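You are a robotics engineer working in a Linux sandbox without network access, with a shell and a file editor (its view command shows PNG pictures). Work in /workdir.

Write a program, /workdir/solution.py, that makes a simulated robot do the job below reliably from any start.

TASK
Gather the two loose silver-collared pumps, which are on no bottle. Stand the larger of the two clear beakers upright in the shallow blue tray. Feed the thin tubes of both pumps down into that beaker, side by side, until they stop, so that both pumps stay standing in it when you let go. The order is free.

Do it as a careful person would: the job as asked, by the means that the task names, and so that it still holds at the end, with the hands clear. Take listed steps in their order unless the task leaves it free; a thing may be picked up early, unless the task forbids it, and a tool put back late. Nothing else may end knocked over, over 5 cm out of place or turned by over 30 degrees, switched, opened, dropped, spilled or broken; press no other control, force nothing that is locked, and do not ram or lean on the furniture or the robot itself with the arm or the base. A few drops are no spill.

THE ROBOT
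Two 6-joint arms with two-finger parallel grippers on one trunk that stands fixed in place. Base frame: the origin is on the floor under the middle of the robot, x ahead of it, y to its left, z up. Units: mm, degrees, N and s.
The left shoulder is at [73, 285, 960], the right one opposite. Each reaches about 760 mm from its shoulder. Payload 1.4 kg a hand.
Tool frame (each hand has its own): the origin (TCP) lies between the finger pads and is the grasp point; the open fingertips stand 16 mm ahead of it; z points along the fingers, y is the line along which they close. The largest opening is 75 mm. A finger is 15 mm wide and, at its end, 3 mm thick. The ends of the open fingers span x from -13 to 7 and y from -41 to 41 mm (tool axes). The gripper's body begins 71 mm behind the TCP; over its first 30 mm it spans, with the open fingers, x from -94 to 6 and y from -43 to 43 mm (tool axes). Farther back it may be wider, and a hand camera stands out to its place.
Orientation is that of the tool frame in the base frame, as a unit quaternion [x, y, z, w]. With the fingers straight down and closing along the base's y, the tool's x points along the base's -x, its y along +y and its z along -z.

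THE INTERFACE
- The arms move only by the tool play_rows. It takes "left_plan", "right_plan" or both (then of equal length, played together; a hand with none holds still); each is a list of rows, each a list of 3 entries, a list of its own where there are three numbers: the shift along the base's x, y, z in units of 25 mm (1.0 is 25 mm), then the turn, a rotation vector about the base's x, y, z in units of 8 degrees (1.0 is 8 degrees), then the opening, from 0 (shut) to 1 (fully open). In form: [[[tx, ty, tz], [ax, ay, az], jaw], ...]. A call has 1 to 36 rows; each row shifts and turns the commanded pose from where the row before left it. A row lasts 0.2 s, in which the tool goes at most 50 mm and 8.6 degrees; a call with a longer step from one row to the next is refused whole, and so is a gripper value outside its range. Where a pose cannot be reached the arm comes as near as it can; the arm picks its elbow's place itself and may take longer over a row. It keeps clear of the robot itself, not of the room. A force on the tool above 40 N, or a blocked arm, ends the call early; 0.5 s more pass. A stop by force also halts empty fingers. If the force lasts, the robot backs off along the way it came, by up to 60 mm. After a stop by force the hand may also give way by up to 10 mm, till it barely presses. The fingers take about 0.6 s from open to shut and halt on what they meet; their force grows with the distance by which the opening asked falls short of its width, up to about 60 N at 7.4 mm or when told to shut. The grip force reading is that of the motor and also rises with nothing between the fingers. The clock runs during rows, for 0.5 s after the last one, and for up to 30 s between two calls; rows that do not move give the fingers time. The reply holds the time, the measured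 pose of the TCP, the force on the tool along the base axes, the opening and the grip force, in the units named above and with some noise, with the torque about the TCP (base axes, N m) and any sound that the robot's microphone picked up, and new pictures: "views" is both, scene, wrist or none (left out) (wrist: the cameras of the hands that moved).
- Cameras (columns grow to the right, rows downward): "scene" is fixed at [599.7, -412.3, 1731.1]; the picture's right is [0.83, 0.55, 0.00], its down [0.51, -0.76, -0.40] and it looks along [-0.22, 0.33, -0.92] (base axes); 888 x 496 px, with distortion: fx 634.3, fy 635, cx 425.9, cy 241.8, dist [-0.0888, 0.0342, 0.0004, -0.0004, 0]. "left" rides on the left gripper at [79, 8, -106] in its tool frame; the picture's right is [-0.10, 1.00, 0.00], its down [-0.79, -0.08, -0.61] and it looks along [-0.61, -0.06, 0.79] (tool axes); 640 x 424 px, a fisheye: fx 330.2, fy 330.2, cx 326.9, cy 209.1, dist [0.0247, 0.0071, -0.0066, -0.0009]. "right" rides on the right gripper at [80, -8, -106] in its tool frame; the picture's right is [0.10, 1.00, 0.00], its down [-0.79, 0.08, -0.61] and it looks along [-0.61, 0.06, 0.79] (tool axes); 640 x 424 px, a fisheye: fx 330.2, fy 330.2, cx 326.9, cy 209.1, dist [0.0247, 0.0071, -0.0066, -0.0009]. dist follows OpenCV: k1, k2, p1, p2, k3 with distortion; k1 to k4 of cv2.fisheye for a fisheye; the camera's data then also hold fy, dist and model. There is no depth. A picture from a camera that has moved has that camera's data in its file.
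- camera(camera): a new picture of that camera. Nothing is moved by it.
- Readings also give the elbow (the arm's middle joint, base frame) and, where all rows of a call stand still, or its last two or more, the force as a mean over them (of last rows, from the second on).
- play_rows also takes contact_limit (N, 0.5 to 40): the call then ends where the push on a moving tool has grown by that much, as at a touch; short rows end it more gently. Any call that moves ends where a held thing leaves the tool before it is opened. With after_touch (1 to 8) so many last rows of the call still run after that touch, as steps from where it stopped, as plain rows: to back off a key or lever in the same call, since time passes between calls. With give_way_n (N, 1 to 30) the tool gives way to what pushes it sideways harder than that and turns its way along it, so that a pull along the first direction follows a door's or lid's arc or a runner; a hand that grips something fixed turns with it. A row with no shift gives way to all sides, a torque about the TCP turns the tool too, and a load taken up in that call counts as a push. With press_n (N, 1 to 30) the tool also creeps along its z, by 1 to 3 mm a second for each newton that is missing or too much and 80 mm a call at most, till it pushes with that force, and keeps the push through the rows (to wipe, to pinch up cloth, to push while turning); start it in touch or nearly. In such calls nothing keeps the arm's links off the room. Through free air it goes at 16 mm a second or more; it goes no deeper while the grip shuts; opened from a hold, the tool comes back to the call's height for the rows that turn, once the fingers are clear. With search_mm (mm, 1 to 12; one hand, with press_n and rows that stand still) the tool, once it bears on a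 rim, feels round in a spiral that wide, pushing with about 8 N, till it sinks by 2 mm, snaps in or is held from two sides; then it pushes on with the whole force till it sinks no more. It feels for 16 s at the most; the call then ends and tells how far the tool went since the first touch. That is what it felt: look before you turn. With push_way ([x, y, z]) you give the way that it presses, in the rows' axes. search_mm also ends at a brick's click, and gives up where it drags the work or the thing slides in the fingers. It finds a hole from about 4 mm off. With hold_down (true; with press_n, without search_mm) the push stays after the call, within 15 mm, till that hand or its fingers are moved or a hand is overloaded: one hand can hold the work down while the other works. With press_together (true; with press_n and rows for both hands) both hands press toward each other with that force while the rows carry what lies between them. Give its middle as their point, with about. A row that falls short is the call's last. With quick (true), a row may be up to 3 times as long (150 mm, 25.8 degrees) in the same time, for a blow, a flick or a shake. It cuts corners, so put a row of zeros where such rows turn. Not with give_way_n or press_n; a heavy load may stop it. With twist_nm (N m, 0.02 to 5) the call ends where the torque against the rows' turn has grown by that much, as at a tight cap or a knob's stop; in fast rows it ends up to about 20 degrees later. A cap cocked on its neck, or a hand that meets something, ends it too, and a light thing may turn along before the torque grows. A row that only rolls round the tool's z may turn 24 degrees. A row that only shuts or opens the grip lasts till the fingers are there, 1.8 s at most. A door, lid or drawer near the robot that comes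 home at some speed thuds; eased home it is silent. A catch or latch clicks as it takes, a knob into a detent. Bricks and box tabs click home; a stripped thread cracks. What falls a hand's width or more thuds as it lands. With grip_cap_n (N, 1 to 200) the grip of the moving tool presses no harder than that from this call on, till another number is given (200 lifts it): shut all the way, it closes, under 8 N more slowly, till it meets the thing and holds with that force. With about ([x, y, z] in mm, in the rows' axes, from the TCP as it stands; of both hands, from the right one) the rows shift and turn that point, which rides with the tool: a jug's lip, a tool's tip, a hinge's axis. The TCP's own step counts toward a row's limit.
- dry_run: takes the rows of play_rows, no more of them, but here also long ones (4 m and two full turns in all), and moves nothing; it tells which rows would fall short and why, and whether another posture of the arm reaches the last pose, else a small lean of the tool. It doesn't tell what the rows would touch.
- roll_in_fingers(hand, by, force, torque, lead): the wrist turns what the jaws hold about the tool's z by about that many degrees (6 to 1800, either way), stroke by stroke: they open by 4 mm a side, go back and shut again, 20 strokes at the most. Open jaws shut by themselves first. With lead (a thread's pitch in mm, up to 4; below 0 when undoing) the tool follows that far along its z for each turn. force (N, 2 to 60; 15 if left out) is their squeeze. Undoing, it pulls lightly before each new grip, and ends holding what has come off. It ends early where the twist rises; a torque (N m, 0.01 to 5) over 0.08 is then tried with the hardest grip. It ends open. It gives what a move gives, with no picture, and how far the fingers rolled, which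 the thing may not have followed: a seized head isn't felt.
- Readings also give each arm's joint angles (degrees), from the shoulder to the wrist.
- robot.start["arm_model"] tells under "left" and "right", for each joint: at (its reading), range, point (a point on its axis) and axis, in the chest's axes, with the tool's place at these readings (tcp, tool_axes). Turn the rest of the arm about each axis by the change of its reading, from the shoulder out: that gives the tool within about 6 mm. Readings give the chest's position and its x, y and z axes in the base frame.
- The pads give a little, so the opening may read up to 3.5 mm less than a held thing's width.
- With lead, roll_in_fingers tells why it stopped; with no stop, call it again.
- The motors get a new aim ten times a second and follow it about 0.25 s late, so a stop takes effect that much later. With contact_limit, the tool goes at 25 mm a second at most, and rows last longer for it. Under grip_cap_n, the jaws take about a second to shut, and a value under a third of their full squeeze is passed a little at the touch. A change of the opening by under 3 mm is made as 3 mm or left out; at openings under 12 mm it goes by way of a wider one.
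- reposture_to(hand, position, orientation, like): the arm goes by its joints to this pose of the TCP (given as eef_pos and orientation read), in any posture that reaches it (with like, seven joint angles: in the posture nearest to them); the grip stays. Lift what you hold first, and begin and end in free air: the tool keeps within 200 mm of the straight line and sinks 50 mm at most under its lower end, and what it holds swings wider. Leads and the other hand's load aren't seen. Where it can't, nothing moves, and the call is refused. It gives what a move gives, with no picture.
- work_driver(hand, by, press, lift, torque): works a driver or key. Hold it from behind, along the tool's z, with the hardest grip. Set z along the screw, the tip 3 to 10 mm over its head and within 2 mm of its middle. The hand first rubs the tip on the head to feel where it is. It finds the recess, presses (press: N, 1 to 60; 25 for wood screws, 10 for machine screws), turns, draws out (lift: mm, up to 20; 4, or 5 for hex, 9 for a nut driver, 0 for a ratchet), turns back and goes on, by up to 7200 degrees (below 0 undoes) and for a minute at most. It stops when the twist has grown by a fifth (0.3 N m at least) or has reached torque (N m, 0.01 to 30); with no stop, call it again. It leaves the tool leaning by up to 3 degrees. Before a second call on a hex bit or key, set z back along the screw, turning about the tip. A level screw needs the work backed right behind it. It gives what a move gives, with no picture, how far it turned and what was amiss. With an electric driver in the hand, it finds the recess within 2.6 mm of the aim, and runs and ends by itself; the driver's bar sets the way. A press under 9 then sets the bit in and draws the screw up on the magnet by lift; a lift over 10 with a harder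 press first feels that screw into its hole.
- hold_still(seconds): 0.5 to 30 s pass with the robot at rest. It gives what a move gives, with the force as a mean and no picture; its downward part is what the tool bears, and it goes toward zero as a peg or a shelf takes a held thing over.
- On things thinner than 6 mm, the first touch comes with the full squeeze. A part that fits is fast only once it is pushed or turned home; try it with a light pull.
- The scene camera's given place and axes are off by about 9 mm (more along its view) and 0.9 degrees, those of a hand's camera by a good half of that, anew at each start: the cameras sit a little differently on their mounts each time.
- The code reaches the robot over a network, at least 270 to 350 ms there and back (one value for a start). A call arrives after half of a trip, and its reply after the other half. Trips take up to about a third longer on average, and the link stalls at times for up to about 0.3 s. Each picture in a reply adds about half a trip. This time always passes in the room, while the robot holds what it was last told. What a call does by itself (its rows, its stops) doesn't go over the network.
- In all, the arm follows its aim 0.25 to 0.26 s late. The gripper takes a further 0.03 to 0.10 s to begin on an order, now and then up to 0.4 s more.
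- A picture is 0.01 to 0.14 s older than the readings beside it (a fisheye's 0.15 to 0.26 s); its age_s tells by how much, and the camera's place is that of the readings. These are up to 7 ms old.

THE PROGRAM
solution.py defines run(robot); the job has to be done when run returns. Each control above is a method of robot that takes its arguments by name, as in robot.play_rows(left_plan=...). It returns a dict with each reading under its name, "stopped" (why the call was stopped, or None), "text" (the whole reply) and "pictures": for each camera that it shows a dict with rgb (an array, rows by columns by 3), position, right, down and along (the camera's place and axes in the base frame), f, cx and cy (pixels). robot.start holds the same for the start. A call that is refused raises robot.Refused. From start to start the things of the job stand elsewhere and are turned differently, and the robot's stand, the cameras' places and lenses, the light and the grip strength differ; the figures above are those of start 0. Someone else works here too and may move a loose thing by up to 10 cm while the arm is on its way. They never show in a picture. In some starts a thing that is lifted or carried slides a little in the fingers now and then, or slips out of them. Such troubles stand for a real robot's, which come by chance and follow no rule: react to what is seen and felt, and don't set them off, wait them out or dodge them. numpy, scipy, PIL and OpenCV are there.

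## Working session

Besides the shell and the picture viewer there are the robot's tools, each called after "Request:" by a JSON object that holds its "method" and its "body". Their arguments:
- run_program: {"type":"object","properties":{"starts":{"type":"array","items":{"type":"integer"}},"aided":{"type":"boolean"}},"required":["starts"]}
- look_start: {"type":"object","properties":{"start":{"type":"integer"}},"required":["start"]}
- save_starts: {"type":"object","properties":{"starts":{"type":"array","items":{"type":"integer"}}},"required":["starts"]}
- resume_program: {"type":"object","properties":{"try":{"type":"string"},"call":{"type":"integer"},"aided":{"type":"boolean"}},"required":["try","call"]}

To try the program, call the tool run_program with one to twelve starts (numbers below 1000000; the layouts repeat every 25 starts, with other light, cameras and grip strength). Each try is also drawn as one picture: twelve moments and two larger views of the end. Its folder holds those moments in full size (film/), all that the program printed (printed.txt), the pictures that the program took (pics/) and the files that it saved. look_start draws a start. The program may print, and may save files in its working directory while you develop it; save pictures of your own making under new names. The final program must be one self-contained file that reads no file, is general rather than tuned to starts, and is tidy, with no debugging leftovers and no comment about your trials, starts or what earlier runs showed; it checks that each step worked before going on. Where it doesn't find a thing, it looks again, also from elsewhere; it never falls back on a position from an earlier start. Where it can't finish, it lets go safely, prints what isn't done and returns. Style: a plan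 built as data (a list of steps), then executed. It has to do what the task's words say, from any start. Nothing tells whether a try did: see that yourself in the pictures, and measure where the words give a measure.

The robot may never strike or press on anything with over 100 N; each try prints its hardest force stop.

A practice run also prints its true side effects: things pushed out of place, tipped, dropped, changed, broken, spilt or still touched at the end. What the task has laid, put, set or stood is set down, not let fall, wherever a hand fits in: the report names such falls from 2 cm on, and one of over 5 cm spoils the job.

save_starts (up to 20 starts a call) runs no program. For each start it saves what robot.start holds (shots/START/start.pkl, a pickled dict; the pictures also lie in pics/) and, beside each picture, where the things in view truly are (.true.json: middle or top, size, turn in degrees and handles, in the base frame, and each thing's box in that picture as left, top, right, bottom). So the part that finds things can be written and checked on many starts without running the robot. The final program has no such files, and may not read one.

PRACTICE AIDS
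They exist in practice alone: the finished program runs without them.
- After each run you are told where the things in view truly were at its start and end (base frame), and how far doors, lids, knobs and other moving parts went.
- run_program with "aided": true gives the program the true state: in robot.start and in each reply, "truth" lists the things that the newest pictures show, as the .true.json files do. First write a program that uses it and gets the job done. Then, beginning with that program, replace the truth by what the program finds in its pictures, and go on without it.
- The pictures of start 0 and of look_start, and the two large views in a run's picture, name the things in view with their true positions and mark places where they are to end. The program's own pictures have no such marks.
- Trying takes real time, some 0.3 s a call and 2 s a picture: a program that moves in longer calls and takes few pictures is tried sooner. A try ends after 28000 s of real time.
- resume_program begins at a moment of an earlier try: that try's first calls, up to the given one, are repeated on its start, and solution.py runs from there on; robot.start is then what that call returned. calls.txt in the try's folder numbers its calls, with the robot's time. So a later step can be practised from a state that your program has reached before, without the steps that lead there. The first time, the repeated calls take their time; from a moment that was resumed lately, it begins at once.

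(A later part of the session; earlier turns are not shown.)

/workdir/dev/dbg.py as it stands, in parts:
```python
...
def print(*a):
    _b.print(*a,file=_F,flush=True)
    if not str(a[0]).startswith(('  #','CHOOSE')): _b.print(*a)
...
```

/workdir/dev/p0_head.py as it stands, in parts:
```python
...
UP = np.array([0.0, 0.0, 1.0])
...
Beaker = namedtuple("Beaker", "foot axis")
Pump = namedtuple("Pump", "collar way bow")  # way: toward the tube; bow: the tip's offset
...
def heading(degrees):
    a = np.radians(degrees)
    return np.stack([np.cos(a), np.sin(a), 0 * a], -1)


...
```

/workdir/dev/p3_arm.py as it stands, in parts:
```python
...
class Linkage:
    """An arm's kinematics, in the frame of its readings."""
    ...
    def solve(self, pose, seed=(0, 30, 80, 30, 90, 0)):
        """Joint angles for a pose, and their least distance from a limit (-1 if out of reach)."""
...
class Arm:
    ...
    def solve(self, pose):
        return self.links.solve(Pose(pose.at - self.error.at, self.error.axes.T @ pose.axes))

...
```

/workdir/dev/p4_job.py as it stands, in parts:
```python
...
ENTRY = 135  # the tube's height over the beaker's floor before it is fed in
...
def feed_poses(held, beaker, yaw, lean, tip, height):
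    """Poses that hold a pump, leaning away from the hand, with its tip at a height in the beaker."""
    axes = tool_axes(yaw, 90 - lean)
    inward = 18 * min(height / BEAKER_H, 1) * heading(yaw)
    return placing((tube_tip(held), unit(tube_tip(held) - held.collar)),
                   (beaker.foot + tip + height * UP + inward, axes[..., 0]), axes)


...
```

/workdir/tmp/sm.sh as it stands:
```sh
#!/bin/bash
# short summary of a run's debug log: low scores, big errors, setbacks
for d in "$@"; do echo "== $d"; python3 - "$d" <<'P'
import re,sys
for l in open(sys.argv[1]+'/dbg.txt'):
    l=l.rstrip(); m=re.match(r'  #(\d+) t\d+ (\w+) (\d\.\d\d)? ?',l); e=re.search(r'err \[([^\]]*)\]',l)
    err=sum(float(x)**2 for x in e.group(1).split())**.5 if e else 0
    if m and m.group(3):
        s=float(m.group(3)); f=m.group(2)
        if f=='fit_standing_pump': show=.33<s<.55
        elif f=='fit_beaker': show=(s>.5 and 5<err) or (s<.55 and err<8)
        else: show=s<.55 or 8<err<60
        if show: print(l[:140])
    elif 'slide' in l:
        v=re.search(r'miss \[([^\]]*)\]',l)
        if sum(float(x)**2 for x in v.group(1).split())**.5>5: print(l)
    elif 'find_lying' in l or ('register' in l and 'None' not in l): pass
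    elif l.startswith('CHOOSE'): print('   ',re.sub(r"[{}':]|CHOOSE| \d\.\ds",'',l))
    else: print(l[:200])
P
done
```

Request:
{"method": "run_program", "body": {"starts": [6,7,8,9,10,11], "aided": true}}

```text
start 6: the program ran to its end; ended at 679 s after 196 calls; force stops 0; side effects: none; picture: runs/009_start6/film.png
truly, at the start (base frame, mm): large beaker middle [507.0, -234.0, 824.0], turned -13.0 degrees; pump tray top [461.0, -7.0, 784.0], turned -177.0 degrees; spare treatment pump middle [468.0, -150.0, 793.0], turned -90.0 degrees; beaker top [507.0, -234.0, 784.0], turned -13.0 degrees; spare treatment pump middle [403.0, 160.0, 793.0], turned 90.0 degrees; first spare pump head middle [395.0, -150.0, 793.0], slid to -0.0 (shut 0.0, open 5.0); pump tray middle [461.0, -7.0, 791.0], turned -177.0 degrees; second spare pump head middle [475.0, 160.0, 793.0], slid to -0.0 (shut 0.0, open 5.0); round bottle middle [667.0, 111.0, 799.0], turned 2.0 degrees
truly, at the end (base frame, mm): large beaker middle [468.0, -5.0, 828.0], turned -7.0 degrees; pump tray top [461.0, -7.0, 784.0], turned -177.0 degrees; spare treatment pump middle [476.0, -48.0, 873.0], turned -147.0 degrees; beaker top [468.0, -5.0, 788.0], turned -7.0 degrees; spare treatment pump middle [473.0, -11.0, 845.0], turned 4.0 degrees; first spare pump head middle [443.0, 16.0, 880.0], slid to -0.0 (shut 0.0, open 5.0); overcap middle [653.0, 435.0, 914.0], turned -78.0 degrees; clear square bottle pump head middle [653.0, 435.0, 916.0], slid to -0.0 (shut 0.0, open 5.0)
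truly, parts that move: first spare pump head slides from 0 (shut) to 5 (open) mm: -0 at the start, -0 to -0 on the way, -0 at the end; second spare pump head slides from 0 (shut) to 5 (open) mm: -0 at the start, -0 to -0 on the way, -0 at the end; clear square bottle pump head slides from 0 (shut) to 5 (open) mm: -0 at the start, -0 to -0 on the way, -0 at the end; clear lotion sample bottle pump head slides from 0 (shut) to 5 (open) mm: -0 at the start, -0 to -0 on the way, -0 at the end; clear round bottle pump head slides from 0 (shut) to 5 (open) mm: -0 at the start, -0 to -0 on the way, -0 at the end
Setback: the right hand has lost what it held
Setback: there is no way to turn the pump round
Setback: there is no way to turn the pump round
Setback: there is no way to turn the pump round
Setback: there is no way to turn the pump round
Setback: there is no way to turn the pump round
Setback: there is no way to turn the pump round
Setback: there is no way to turn the pump round
Setback: there is no way to turn the pump round
Setback: there is no way to turn the pump round
Setback: there is no way to turn the pump round
Not done: stand the second pump in the beaker
calls 196 pics 72 clock 679.1

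start 7: the program ran to its end; ended at 462 s after 157 calls; force stops 0; side effects: none; picture: runs/009_start7/film.png
truly, at the start (base frame, mm): large beaker middle [559.0, -228.0, 824.0], turned 4.0 degrees; pump tray top [480.0, 10.0, 784.0], turned 0.0 degrees; spare treatment pump middle [468.0, -150.0, 793.0], turned -90.0 degrees; beaker top [559.0, -228.0, 784.0], turned 4.0 degrees; spare treatment pump middle [403.0, 160.0, 793.0], turned 90.0 degrees; pump tray middle [480.0, 10.0, 791.0], turned 0.0 degrees; first spare pump head middle [395.0, -150.0, 793.0], slid to -0.0 (shut 0.0, open 5.0); second spare pump head middle [475.0, 160.0, 793.0], slid to -0.0 (shut 0.0, open 5.0); round bottle middle [667.0, 111.0, 799.0], turned 2.0 degrees
truly, at the end (base frame, mm): large beaker middle [487.0, 13.0, 828.0], turned 4.0 degrees; pump tray top [480.0, 10.0, 784.0], turned 0.0 degrees; spare treatment pump middle [485.0, 23.0, 845.0], turned 50.0 degrees; beaker top [487.0, 13.0, 788.0], turned 4.0 degrees; spare treatment pump middle [494.0, 7.0, 844.0], turned -24.0 degrees; overcap middle [653.0, 435.0, 914.0], turned -78.0 degrees; clear square bottle pump head middle [653.0, 435.0, 916.0], slid to -0.0 (shut 0.0, open 5.0)
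truly, parts that move: first spare pump head slides from 0 (shut) to 5 (open) mm: -0 at the start, -0 to -0 on the way, -0 at the end; second spare pump head slides from 0 (shut) to 5 (open) mm: -0 at the start, -0 to -0 on the way, -0 at the end; clear square bottle pump head slides from 0 (shut) to 5 (open) mm: -0 at the start, -0 to -0 on the way, -0 at the end; clear lotion sample bottle pump head slides from 0 (shut) to 5 (open) mm: -0 at the start, -0 to -0 on the way, -0 at the end; clear round bottle pump head slides from 0 (shut) to 5 (open) mm: -0 at the start, -0 to -0 on the way, -0 at the end
The job is done.
calls 157 pics 46 clock 461.8

start 8: the program ran to its end; ended at 467 s after 156 calls; force stops 0; side effects: none; picture: runs/009_start8/film.png
truly, at the start (base frame, mm): large beaker middle [520.0, -268.0, 824.0], turned -11.0 degrees; pump tray top [480.0, 10.0, 784.0], turned 0.0 degrees; spare treatment pump middle [468.0, -150.0, 793.0], turned -90.0 degrees; beaker top [520.0, -268.0, 784.0], turned -11.0 degrees; spare treatment pump middle [403.0, 160.0, 793.0], turned 90.0 degrees; pump tray middle [480.0, 10.0, 791.0], turned 0.0 degrees; second spare pump head middle [475.0, 160.0, 793.0], slid to -0.0 (shut 0.0, open 5.0); first spare pump head middle [395.0, -150.0, 793.0], slid to -0.0 (shut 0.0, open 5.0); round bottle middle [667.0, 111.0, 799.0], turned 2.0 degrees
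truly, at the end (base frame, mm): large beaker middle [482.0, 10.0, 828.0], turned -9.0 degrees; pump tray top [480.0, 10.0, 784.0], turned 0.0 degrees; spare treatment pump middle [483.0, 18.0, 846.0], turned 140.0 degrees; beaker top [482.0, 10.0, 788.0], turned -9.0 degrees; spare treatment pump middle [490.0, 5.0, 844.0], turned -23.0 degrees; overcap middle [653.0, 435.0, 914.0], turned -78.0 degrees; clear square bottle pump head middle [653.0, 435.0, 916.0], slid to -0.0 (shut 0.0, open 5.0); short treatment pump middle [653.0, 435.0, 848.0], turned -78.0 degrees
truly, parts that move: second spare pump head slides from 0 (shut) to 5 (open) mm: -0 at the start, -0 to -0 on the way, -0 at the end; first spare pump head slides from 0 (shut) to 5 (open) mm: -0 at the start, -0 to -0 on the way, -0 at the end; clear square bottle pump head slides from 0 (shut) to 5 (open) mm: -0 at the start, -0 to -0 on the way, -0 at the end; clear lotion sample bottle pump head slides from 0 (shut) to 5 (open) mm: -0 at the start, -0 to -0 on the way, -0 at the end; clear round bottle pump head slides from 0 (shut) to 5 (open) mm: -0 at the start, -0 to -0 on the way, -0 at the end
The job is done.
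calls 156 pics 46 clock 467.3

start 9: the program ran to its end; ended at 476 s after 154 calls; force stops 0; side effects: none; picture: runs/009_start9/film.png
truly, at the start (base frame, mm): large beaker middle [521.0, -270.0, 824.0], turned 78.0 degrees; pump tray top [472.0, -17.0, 784.0], turned -4.0 degrees; spare treatment pump middle [468.0, -150.0, 793.0], turned -90.0 degrees; beaker top [521.0, -270.0, 784.0], turned 78.0 degrees; spare treatment pump middle [403.0, 160.0, 793.0], turned 90.0 degrees; pump tray middle [472.0, -17.0, 791.0], turned -4.0 degrees; first spare pump head middle [395.0, -150.0, 793.0], slid to -0.0 (shut 0.0, open 5.0); second spare pump head middle [475.0, 160.0, 793.0], slid to -0.0 (shut 0.0, open 5.0); round bottle middle [667.0, 111.0, 799.0], turned 2.0 degrees
truly, at the end (base frame, mm): large beaker middle [478.0, -14.0, 828.0], turned 78.0 degrees; pump tray top [472.0, -17.0, 784.0], turned -4.0 degrees; spare treatment pump middle [473.0, -6.0, 846.0], turned 94.0 degrees; beaker top [478.0, -14.0, 788.0], turned 78.0 degrees; spare treatment pump middle [486.0, -20.0, 844.0], turned -43.0 degrees; first spare pump head middle [476.0, 37.0, 905.0], slid to -0.0 (shut 0.0, open 5.0)
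truly, parts that move: first spare pump head slides from 0 (shut) to 5 (open) mm: -0 at the start, -0 to -0 on the way, -0 at the end; second spare pump head slides from 0 (shut) to 5 (open) mm: -0 at the start, -0 to -0 on the way, -0 at the end; clear square bottle pump head slides from 0 (shut) to 5 (open) mm: -0 at the start, -0 to -0 on the way, -0 at the end; clear lotion sample bottle pump head slides from 0 (shut) to 5 (open) mm: -0 at the start, -0 to -0 on the way, -0 at the end; clear round bottle pump head slides from 0 (shut) to 5 (open) mm: -0 at the start, -0 to -0 on the way, -0 at the end
The job is done.
calls 154 pics 46 clock 475.7

start 10: the program ran to its end; ended at 462 s after 154 calls; force stops 0; side effects: none; picture: runs/009_start10/film.png
truly, at the start (base frame, mm): large beaker middle [541.0, -254.0, 824.0], turned 50.0 degrees; pump tray top [466.0, -7.0, 784.0], turned -178.0 degrees; spare treatment pump middle [468.0, -150.0, 793.0], turned -90.0 degrees; beaker top [541.0, -254.0, 784.0], turned 50.0 degrees; spare treatment pump middle [403.0, 160.0, 793.0], turned 90.0 degrees; pump tray middle [466.0, -7.0, 791.0], turned -178.0 degrees; first spare pump head middle [395.0, -150.0, 793.0], slid to -0.0 (shut 0.0, open 5.0); second spare pump head middle [475.0, 160.0, 793.0], slid to -0.0 (shut 0.0, open 5.0); round bottle middle [667.0, 111.0, 799.0], turned 2.0 degrees
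truly, at the end (base frame, mm): large beaker middle [472.0, -5.0, 828.0], turned 50.0 degrees; pump tray top [466.0, -7.0, 784.0], turned -178.0 degrees; spare treatment pump middle [475.0, 2.0, 846.0], turned 91.0 degrees; beaker top [472.0, -5.0, 788.0], turned 50.0 degrees; spare treatment pump middle [478.0, -11.0, 844.0], turned -23.0 degrees; overcap middle [653.0, 435.0, 914.0], turned -78.0 degrees; clear square bottle pump head middle [653.0, 435.0, 916.0], slid to -0.0 (shut 0.0, open 5.0); short treatment pump middle [653.0, 435.0, 848.0], turned -78.0 degrees
truly, parts that move: first spare pump head slides from 0 (shut) to 5 (open) mm: -0 at the start, -0 to -0 on the way, -0 at the end; second spare pump head slides from 0 (shut) to 5 (open) mm: -0 at the start, -0 to -0 on the way, -0 at the end; clear square bottle pump head slides from 0 (shut) to 5 (open) mm: -0 at the start, -0 to -0 on the way, -0 at the end; clear lotion sample bottle pump head slides from 0 (shut) to 5 (open) mm: -0 at the start, -0 to -0 on the way, -0 at the end; clear round bottle pump head slides from 0 (shut) to 5 (open) mm: -0 at the start, -0 to -0 on the way, -0 at the end
The job is done.
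calls 154 pics 46 clock 461.5

start 11: the program ran to its end; ended at 862 s after 294 calls; force stops 0; side effects: none; picture: runs/009_start11/film.png
truly, at the start (base frame, mm): large beaker middle [530.0, -205.0, 824.0], turned 93.0 degrees; pump tray top [446.0, 55.0, 784.0], turned -7.0 degrees; spare treatment pump middle [468.0, -100.0, 793.0], turned -90.0 degrees; beaker top [530.0, -205.0, 784.0], turned 93.0 degrees; spare treatment pump middle [403.0, 210.0, 793.0], turned 90.0 degrees; pump tray middle [446.0, 55.0, 791.0], turned -7.0 degrees; first spare pump head middle [395.0, -100.0, 793.0], slid to -0.0 (shut 0.0, open 5.0); second spare pump head middle [475.0, 210.0, 793.0], slid to -0.0 (shut 0.0, open 5.0)
truly, at the end (base frame, mm): large beaker middle [451.0, 54.0, 828.0], turned 90.0 degrees; pump tray top [446.0, 55.0, 784.0], turned -7.0 degrees; spare treatment pump middle [453.0, 61.0, 846.0], turned 113.0 degrees; beaker top [451.0, 54.0, 788.0], turned 90.0 degrees; spare treatment pump middle [459.0, 50.0, 844.0], turned -40.0 degrees; first spare pump head middle [476.0, 100.0, 903.0], slid to -0.0 (shut 0.0, open 5.0); overcap middle [653.0, 485.0, 914.0], turned -78.0 degrees
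truly, parts that move: first spare pump head slides from 0 (shut) to 5 (open) mm: -0 at the start, -0 to -0 on the way, -0 at the end; second spare pump head slides from 0 (shut) to 5 (open) mm: -0 at the start, -0 to -0 on the way, -0 at the end; clear lotion sample bottle pump head slides from 0 (shut) to 5 (open) mm: -0 at the start, -0 to -0 on the way, -0 at the end; clear round bottle pump head slides from 0 (shut) to 5 (open) mm: -0 at the start, -0 to -0 on the way, -0 at the end; clear square bottle pump head slides from 0 (shut) to 5 (open) mm: -0 at the start, -0 to -0 on the way, -0 at the end
Setback: there is no way to feed the tube in
Setback: there is no way to feed the tube in
The job is done.
calls 294 pics 86 clock 862.2
```

```bash
cd /workdir; tmp/sm.sh runs/009_start{7,8,9,10,11}; grep -n -B14 -A8 "lost what" runs/009_start6/dbg.txt | cut -c1-170; grep -n -i -E "thud|left the|slid" runs/009_start6/calls.txt | cut -c1-300 | head
```

```text
== runs/009_start7
     take the beaker right side -1, yaw 30, pitch 20, swing 0
  #12 t30 fit_beaker 0.54 foot [ 557.2 -240.6  780. ] err [-0.8  0.2  0. ] tilt 0/0 (0.1s)
     take a pump left pitch 0, which 1
     feed the tube in left yaw -45, lean 24
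     turn the pump round right pitch 0, x -30, y -180, way 270
  #95 t273 register None (0.0s)
  #98 t277 register None (0.0s)
     take a pump right pitch 0, which 0
     feed the tube in right yaw 60, lean 14
The job is done.
calls 157 pics 46 clock 461.8
== runs/009_start8
     take the beaker right side -1, yaw 30, pitch 20, swing 0
     take a pump left pitch 0, which 1
     feed the tube in left yaw -45, lean 24
     turn the pump round right pitch 0, x -30, y -180, way 270
  #91 t270 register None (0.0s)
  #94 t275 register None (0.0s)
     take a pump right pitch 0, which 0
     feed the tube in right yaw 60, lean 14
The job is done.
calls 156 pics 46 clock 467.3
== runs/009_start9
     take the beaker right side -1, yaw 30, pitch 20, swing 0
     take a pump left pitch 0, which 1
     feed the tube in left yaw -45, lean 24
     turn the pump round right pitch 0, x -30, y -180, way 270
  #95 t283 register None (0.0s)
     take a pump right pitch 0, which 0
     feed the tube in right yaw 75, lean 14
  #125 t387 fit_held_pump 0.81 collar [ 473.7   21.7 1046.6] brg -112 el -73 bow 7 err [-0.4  6.1  6.2] way [-1.3 -3.8  1.1] (0.8s)
The job is done.
calls 154 pics 46 clock 475.7
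== runs/009_start10
     take the beaker right side -1, yaw 30, pitch 20, swing 0
     take a pump left pitch 0, which 1
     feed the tube in left yaw -45, lean 24
  #63 slide left calls 2 miss [ 1.7 -1.1  4.6] w 26.2
     turn the pump round right pitch 0, x -30, y -180, way 270
  #96 t277 register None (0.0s)
     take a pump right pitch 0, which 0
     feed the tube in right yaw 45, lean 14
The job is done.
calls 154 pics 46 clock 461.5
== runs/009_start11
     take the beaker right side -1, yaw 30, pitch 20, swing 0
     take a pump left pitch 0, which 1
     feed the tube in left yaw -45, lean 24
     turn the pump round right pitch 0, x -30, y -180, way 285
  #95 t272 register None (0.0s)
     turn the pump round right pitch 0, x -30, y -180, way 285
  #115 t337 register None (0.0s)
     turn the pump round right pitch 0, x -30, y -180, way 285
  #143 t418 register None (0.0s)
  #150 t433 register None (0.0s)
     turn the pump round right pitch 0, x -30, y -180, way 285
  #170 t499 register None (0.0s)
  #177 t514 register None (0.0s)
     take a pump right pitch 0, which 0
Setback: there is no way to feed the tube in
     take a pump right pitch 0, which 0
Setback: there is no way to feed the tube in
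     take a pump right pitch 0, which 0
     feed the tube in right yaw 45, lean 14
  #277 slide right calls 2 miss [0.4 1.5 5.2] w 26.1
The job is done.
calls 294 pics 86 clock 862.2
55-  #102 slide right calls 2 miss [-1.  -0.8 -2.1] w 26.2
56-  #107 t316 register [ -0.2  -0.1 -12.6  -0.   -0.   -0. ] (0.1s)
57-  #107 t316 find_lying_pumps collar [ 436.  -172.4  793. ] brg -90 el -0 bow 4 err [-0.7  1.6 -1. ] way [-0.5 -0.  -0. ] | collar [491.3 -12.6 797. ] brg 144 el 0 bow 
58-  #111 t331 fit_beaker 0.79 foot [464.   11.3 784. ] err [0.4 0.7 0. ] tilt 0/0 (0.3s)
59-  #111 t331 fit_standing_pump 0.90 collar [490.7  -7.7 884. ] brg 144 el -57 bow 6 err [-1.3  1.9  0.9] way [ 1.6 -1.9 -1.6] (0.7s)
60-  #111 t331 fit_standing_pump 0.19 collar [428.3  11.6 885.1] brg 27 el -55 bow 7 err [-63.7  21.2   2. ] way [109.7  -8.5   0. ] (0.7s)
61-CHOOSE take a pump right {'pitch': 0, 'which': 0} 1.7s
62-  #116 t353 refit_lying_pump 0.81 collar [ 435.8 -172.7  793. ] brg -90 el -0 bow 5 err [-0.8  1.4 -1. ] way [-1.1 -0.  -0. ] (0.1s)
63-  #118 t357 refit_lying_pump 0.76 collar [ 435.6 -173.   793. ] brg -91 el -0 bow 5 err [-1.  1. -1.] way [-2.  0. -0.] (0.1s)
64-  #121 slide right calls 2 miss [ 0.6 -0.  -0.1] w 48.2
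65-  #122 t364 refit_lying_pump 0.61 collar [ 435.7 -165.   793. ] brg -89 el -0 bow 1 err [-0.9  9.  -1. ] way [ 0.8  0.  -0. ] (0.1s)
66-  #123 slide right calls 1 miss [1.  2.6 0.6] w 48.2
67-CHOOSE feed the tube in right {'yaw': 60, 'lean': 14} 0.3s
68-  #127 STOP stopped in row 26 (right hand): the held thing left the tool; the commanded pose is now the measured one
69:Setback: the right hand has lost what it held
70-  #131 t397 register [ -0.3   0.  -12.9  -0.   -0.    0. ] (0.2s)
71-  #131 t397 find_lying_pumps collar [446.4  10.5 797. ] brg -62 el -0 bow 5 err [ -3.9   0.5 -80.7] way [ 0.7 -0.2 10.2] (0.6s)
72-  #135 t413 fit_beaker 0.78 foot [464.1  11.6 784. ] err [ 0.5 -0.   0. ] tilt 0/0 (0.2s)
73-  #135 t413 fit_standing_pump 0.83 collar [490.1  -8.6 884. ] brg 144 el -55 bow 7 err [-1.4  2.4  1.4] way [ 1.7 -2.3 -2. ] (0.6s)
74-  #135 t413 fit_standing_pump 0.20 collar [491.8 -12.2 884.8] brg 143 el -56 bow 5 err [ 0.3 -1.2  2.2] way [ 4.2 -2.8 -3.6] (0.7s)
75-Setback: there is no way to turn the pump round
76-  #137 t420 register [ -0.2  -0.  -12.9  -0.   -0.    0. ] (0.1s)
77-  #137 t420 find_lying_pumps collar [446.6  10.7 797. ] brg -62 el -0 bow 5 err [ -3.8   0.6 -80.7] way [ 0.6 -0.2 10.2] (0.4s)
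```

View /workdir/runs/009_start6/film.png

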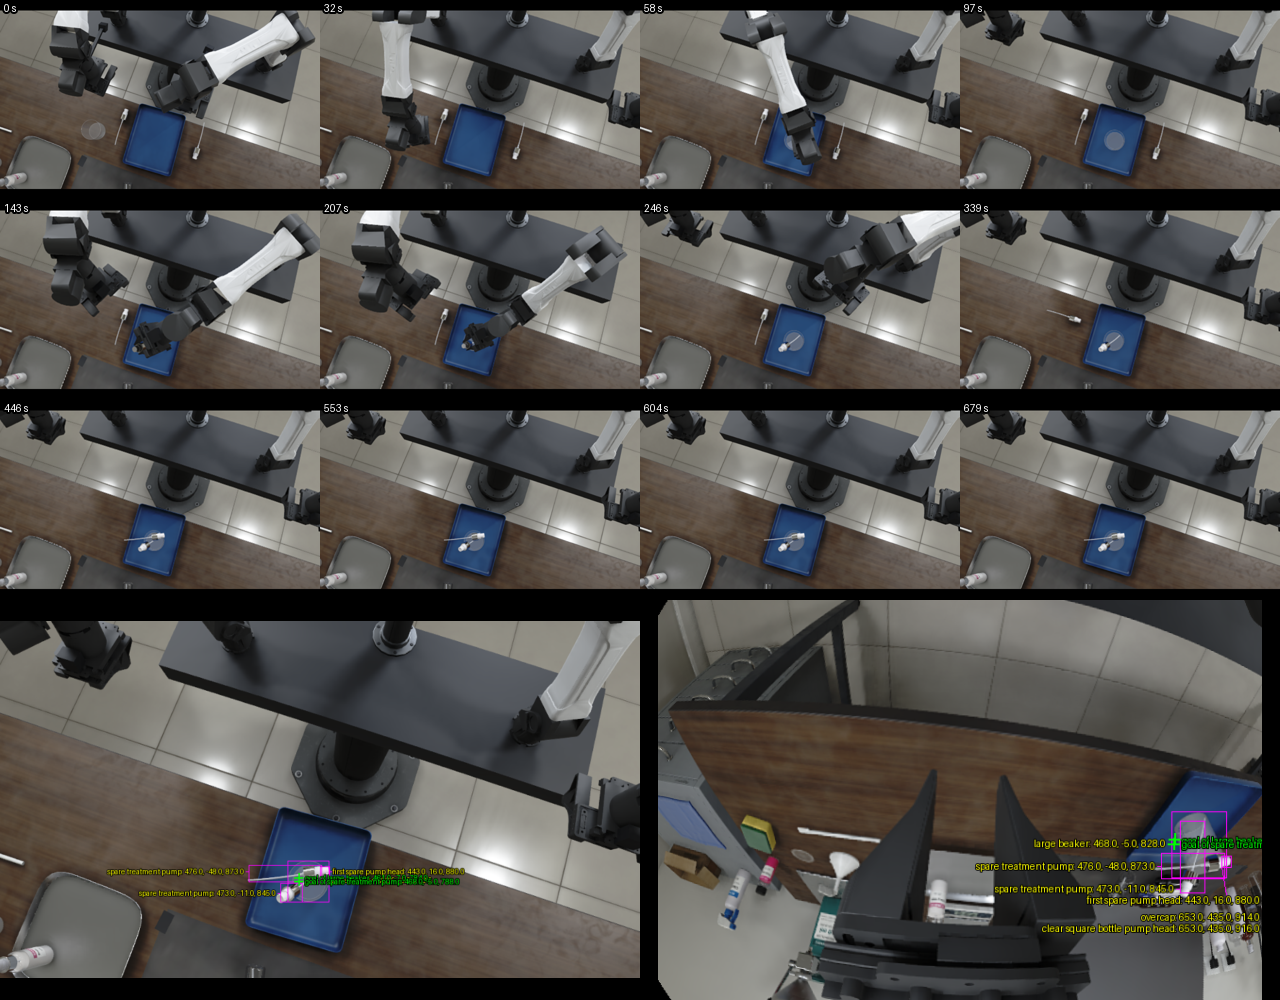

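```bash
cd /workdir; grep -E "find_lying|CHOOSE|refit_lying" runs/009_start11/dbg.txt | cut -c1-130 | sed -n 9,45p; cat > tmp/t25.py <<'E'
exec(open('tmp/lg.py').read())
S=pickle.load(open('runs/009_start11/log.pkl','rb'))[3]
K={n:Linkage(S,n) for n in('left','right')}
print(K['right'].low,K['right'].high)
held=Pump(np.array([0,0,6.5]),np.array([1.,0,0]),np.zeros(3))
for foot in ([446,55,784],[405,0,784],[480,0,784],[550,-50,784],[550,80,784]):
  B=Beaker(np.array(foot,float),UP); print(foot,'yaw -30..105 (right)')
  for lean in (8,14,19,24,30):
    yaw=np.arange(-30,106,15.); o=[]
    for h in (0,ENTRY):
        P=feed_poses(held,B,yaw,lean+0*yaw,-21*heading(yaw)+4*UP,h); q,m=K['right'].solve(P)
        j=np.minimum(q-K['right'].low,K['right'].high-q).argmin(1)+1
        o.append(' '.join('%3.0f/%d'%(a,b) for a,b in zip(m,j)))
    print('  ',lean,' | '.join(o))
E
python3 tmp/t25.py
```

```text
  #75 t212 find_lying_pumps collar [414.4 -98.1 793. ] brg -0 el -0 bow 6 err [0.8 0.6 0. ] way [-0.  -0.6 -0. ] (1.2s)
CHOOSE turn the pump round right {'pitch': 0, 'x': -30, 'y': -180, 'way': 285} 1.7s
  #83 t244 refit_lying_pump 0.97 collar [415.9 -98.7 793. ] brg -0 el -0 bow 6 err [ 2.3 -0.   0. ] way [-0.  -0.2 -0. ] (0.1s)
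  #85 t248 refit_lying_pump 0.98 collar [416.1 -99.  793. ] brg -0 el -0 bow 6 err [ 2.5 -0.3  0. ] way [-0.  -0.5 -0. ] (0.1s)
  #88 t253 refit_lying_pump 0.89 collar [414.8 -98.9 793. ] brg 2 el 0 bow 0 err [ 1.2 -0.2  0. ] way [-0.   3.1  0. ] (0.1s)
  #102 t291 find_lying_pumps collar [ 411.  -123.4  793. ] brg -77 el -0 bow 3 err [-0.1  1.1  0. ] way [ 0.2  0.1 -0. ] (0.5s)
CHOOSE turn the pump round right {'pitch': 0, 'x': -30, 'y': -180, 'way': 285} 2.0s
  #110 t328 refit_lying_pump 0.93 collar [ 411.4 -123.6  793. ] brg -78 el -0 bow 5 err [0.4 1.  0. ] way [-1.7 -0.4 -0. ] (0.1s)
  #112 t332 refit_lying_pump 0.92 collar [ 411.9 -123.6  793. ] brg -78 el -0 bow 5 err [0.9 1.  0. ] way [-2.  -0.5 -0. ] (0.1s)
  #115 t337 refit_lying_pump 0.84 collar [ 412.2 -125.6  793. ] brg -78 el -0 bow 7 err [ 1.2 -1.1  0. ] way [-1.6 -0.4 -0. ] (0.1
  #129 t371 find_lying_pumps collar [ 410.1 -121.3  793. ] brg -75 el -0 bow 4 err [0.1 1.1 0. ] way [ 0.3  0.1 -0. ] (0.4s)
CHOOSE turn the pump round right {'pitch': 0, 'x': -30, 'y': -180, 'way': 285} 1.8s
  #137 t408 refit_lying_pump 0.93 collar [ 410.7 -121.7  793. ] brg -75 el -0 bow 5 err [0.6 0.7 0. ] way [-0.9 -0.2 -0. ] (0.1s)
  #139 t412 refit_lying_pump 0.92 collar [ 411.8 -121.5  793. ] brg -75 el -0 bow 4 err [1.8 0.9 0. ] way [-0.6 -0.2 -0. ] (0.1s)
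  #143 t418 refit_lying_pump 0.85 collar [ 412.2 -123.2  793. ] brg -75 el -0 bow 5 err [ 2.1 -0.8  0. ] way [-0.6 -0.2 -0. ] (0.1
  #157 t453 find_lying_pumps collar [ 404.6 -120.7  793. ] brg -75 el -0 bow 4 err [-0.7  1.7  0. ] way [-0.4 -0.1 -0. ] (0.6s)
CHOOSE turn the pump round right {'pitch': 0, 'x': -30, 'y': -180, 'way': 285} 1.8s
  #165 t490 refit_lying_pump 0.93 collar [ 405.8 -121.1  793. ] brg -76 el -0 bow 5 err [0.5 1.3 0. ] way [-1.9 -0.5 -0. ] (0.1s)
  #167 t494 refit_lying_pump 0.93 collar [ 406.7 -121.1  793. ] brg -75 el -0 bow 5 err [1.4 1.3 0. ] way [-1.1 -0.3 -0. ] (0.1s)
  #170 t499 refit_lying_pump 0.87 collar [ 406.9 -121.7  793. ] brg -74 el -0 bow 2 err [1.6 0.7 0. ] way [ 0.7  0.2 -0. ] (0.1s)
  #184 t533 find_lying_pumps collar [ 405.5 -124.   793. ] brg -76 el -0 bow 4 err [-0.2  1.5 -1. ] way [-0.8 -0.2 -0. ] (0.5s)
CHOOSE take a pump right {'pitch': 0, 'which': 0} 1.6s
  #193 t569 refit_lying_pump 0.78 collar [ 405.  -124.3  793. ] brg -76 el -0 bow 2 err [-0.7  1.2 -1. ] way [ 0.1  0.  -0. ] (0.1
  #195 t573 refit_lying_pump 0.76 collar [ 404.6 -123.7  793. ] brg -77 el -0 bow 4 err [-1.1  1.9 -1. ] way [-1.  -0.2 -0. ] (0.1
  #198 t578 refit_lying_pump 0.57 collar [ 404.9 -123.8  793. ] brg -75 el -0 bow 2 err [-0.8  1.7 -1. ] way [ 1.6  0.4 -0. ] (0.1
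  #212 t613 find_lying_pumps collar [ 401.9 -125.4  793. ] brg -77 el -0 bow 3 err [ 0.2  1.2 -1. ] way [-0.2 -0.1 -0. ] (0.6s)
CHOOSE take a pump right {'pitch': 0, 'which': 0} 1.7s
  #221 t649 refit_lying_pump 0.78 collar [ 401.5 -125.7  793. ] brg -76 el -0 bow 3 err [-0.2  1.  -1. ] way [ 0.3  0.1 -0. ] (0.1
  #223 t654 refit_lying_pump 0.74 collar [ 400.8 -125.4  793. ] brg -76 el -0 bow 3 err [-0.9  1.3 -1. ] way [-0.1 -0.  -0. ] (0.1
  #226 t658 refit_lying_pump 0.56 collar [ 400.3 -125.2  793. ] brg -77 el -0 bow 5 err [-1.4  1.5 -1. ] way [-0.9 -0.2 -0. ] (0.1
  #241 t695 find_lying_pumps collar [ 401.2 -125.8  793. ] brg -77 el -0 bow 4 err [-0.6  0.9  0. ] way [-0.6 -0.1 -0. ] (0.4s)
CHOOSE take a pump right {'pitch': 0, 'which': 0} 1.7s
  #250 t731 refit_lying_pump 0.78 collar [ 400.8 -126.3  793. ] brg -76 el -0 bow 0 err [-0.9  0.3  0. ] way [ 1.2  0.3 -0. ] (0.1
  #252 t736 refit_lying_pump 0.74 collar [ 399.8 -126.3  793. ] brg -77 el -0 bow 6 err [-2.   0.3  0. ] way [-0.6 -0.1 -0. ] (0.1
  #255 t740 refit_lying_pump 0.56 collar [ 400.1 -125.8  793. ] brg -76 el -0 bow 3 err [-1.7  0.9  0. ] way [ 1.7  0.4 -0. ] (0.1
CHOOSE feed the tube in right {'yaw': 45, 'lean': 14} 0.2s
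  #289 t840 find_lying_pumps none (0.5s)
[-148.  -88.    2.  -88.    2. -118.] [173. 118. 175.  88. 178. 118.]
[446, 55, 784] yaw -30..105 (right)
   8   6/4  14/5  30/5  31/4  26/4  24/4  27/4  34/4  25/5  10/5 |  -1/4  16/5  32/5  51/5  58/4  57/4  59/4  45/5  27/5  12/5
   14  12/5  19/5  34/5  45/4  39/4  38/4  41/4  46/5  29/5  16/5 |  -1/4  21/5  36/5  53/5  67/3  66/3  66/5  47/5  31/5  17/5
   19  17/5  24/5  38/5  54/5  50/4  49/4  51/4  49/5  33/5  21/5 |  -1/4  26/5  39/5  55/5  73/5  74/3  67/5  50/5  35/5  22/5
   24  22/5  29/5  41/5  57/5  60/4  59/4  62/4  52/5  37/5  26/5 |  -1/4  30/5  43/5  58/5  74/5  82/3  69/5  53/5  39/5  27/5
   30  29/5  35/5  46/5  60/5  70/3  69/3  70/5  55/5  42/5  33/5 |  -1/4  36/5  47/5  61/5  74/4  75/4  71/5  56/5  44/5  26/4
[405, 0, 784] yaw -30..105 (right)
   8   6/5  13/5  29/5  23/4  17/4  17/4  20/4  27/4  20/5   7/5 |   6/5  15/5  32/5  47/3  43/3  42/3  45/3  40/5  22/5   8/5
   14  12/5  19/5  33/5  37/3  32/4  31/4  34/3  41/3  25/5  14/5 |  12/5  21/5  36/5  53/5  51/3  50/3  52/3  44/5  27/5  15/5
   19  17/5  24/5  37/5  42/3  38/3  37/3  40/3  45/5  30/5  19/5 |  17/5  26/5  39/5  56/5  58/3  57/3  59/3  47/5  32/5  20/5
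   24  22/5  29/5  42/5  48/3  44/3  43/3  45/3  49/5  34/5  25/5 |  20/4  31/5  43/5  59/5  65/3  64/3  66/5  50/5  36/5  26/5
   30  29/5  35/5  47/5  55/3  51/3  51/3  53/3  53/5  40/5  31/5 |  19/4  37/5  48/5  62/5  74/3  74/3  69/5  54/5  42/5  32/5
[480, 0, 784] yaw -30..105 (right)
   8   8/5  21/5  35/4  27/4  24/4  24/4  28/4  34/5  17/5   6/5 |   9/5  23/5  40/5  59/3  56/3  56/3  54/5  36/5  19/5   7/5
   14  14/5  26/5  42/5  41/4  37/4  38/4  43/4  37/5  22/5  12/5 |  15/5  27/5  44/5  62/5  64/3  64/3  57/5  39/5  24/5  13/5
   19  19/5  30/5  45/5  52/4  48/4  48/4  54/4  41/5  27/5  18/5 |  20/5  31/5  46/5  63/5  72/3  72/3  59/5  42/5  28/5  18/5
   24  25/5  34/5  48/5  61/3  58/4  59/4  60/5  44/5  31/5  23/5 |  26/5  36/5  50/5  65/5  80/3  77/5  61/5  46/5  33/5  15/4
   30  31/5  40/5  52/5  67/5  67/3  67/3  63/5  49/5  37/5  30/5 |  20/4  41/5  53/5  67/5  76/4  75/4  64/5  50/5  38/5   3/4
[550, -50, 784] yaw -30..105 (right)
   8  16/5  32/5  34/4  29/4  28/4  30/4  37/4  25/5  10/5  -1/3 |  17/5  34/5  52/5  59/4  59/4  60/4  44/5  27/5  12/5  -1/4
   14  21/5  35/5  48/4  42/4  41/4  44/4  46/5  29/5  16/5  -1/4 |  22/5  37/5  54/5  72/4  71/4  65/5  47/5  31/5  17/5  -1/4
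   19  25/5  39/5  55/5  53/4  52/4  55/4  48/5  33/5  21/5  -1/4 |  27/5  40/5  56/5  74/5  81/3  67/5  50/5  35/5  22/5  -1/4
   24  30/5  42/5  58/5  63/4  62/4  65/4  51/5  37/5  26/5  -1/4 |  31/5  44/5  59/5  75/5  83/3  68/5  53/5  38/5  26/4  -1/4
   30  36/5  47/5  61/5  76/5  74/4  70/5  55/5  42/5  32/5  -1/4 |  28/3  48/5  61/5  69/3  70/3  68/3  56/5  43/5  -1/4  -1/4
[550, 80, 784] yaw -30..105 (right)
   8   8/5  22/5  39/5  42/4  38/4  38/4  42/4  39/5  22/5   9/5 |  -1/3  23/5  40/5  59/5  65/4  65/4  59/5  41/5  24/5  -1/5
   14  -1/5  26/5  42/5  55/4  51/4  51/4  55/4  42/5  27/5  -1/3 |  -1/5  27/5  43/5  60/5  77/3  77/3  61/5  44/5  28/5  -1/5
   19  -1/3  30/5  44/5  61/5  62/4  62/4  62/5  45/5  30/5  -1/3 |  -1/3  -1/3  46/5  61/3  66/3  67/3  61/3  46/5  -1/3  -1/3
   24  -1/3  34/5  47/5  63/5  71/2  71/2  63/5  48/5  35/5  -1/3 |  -1/5  -1/3  27/3  46/3  53/3  53/3  47/3  29/3  -1/3  -1/3
   30  -1/3  26/3  51/5  64/3  67/2  67/2  64/3  52/5  29/3  -1/3 |  -1/3  -1/3  -1/3  -1/3  23/3  23/3  -1/3  -1/3  -1/3  -1/3
```

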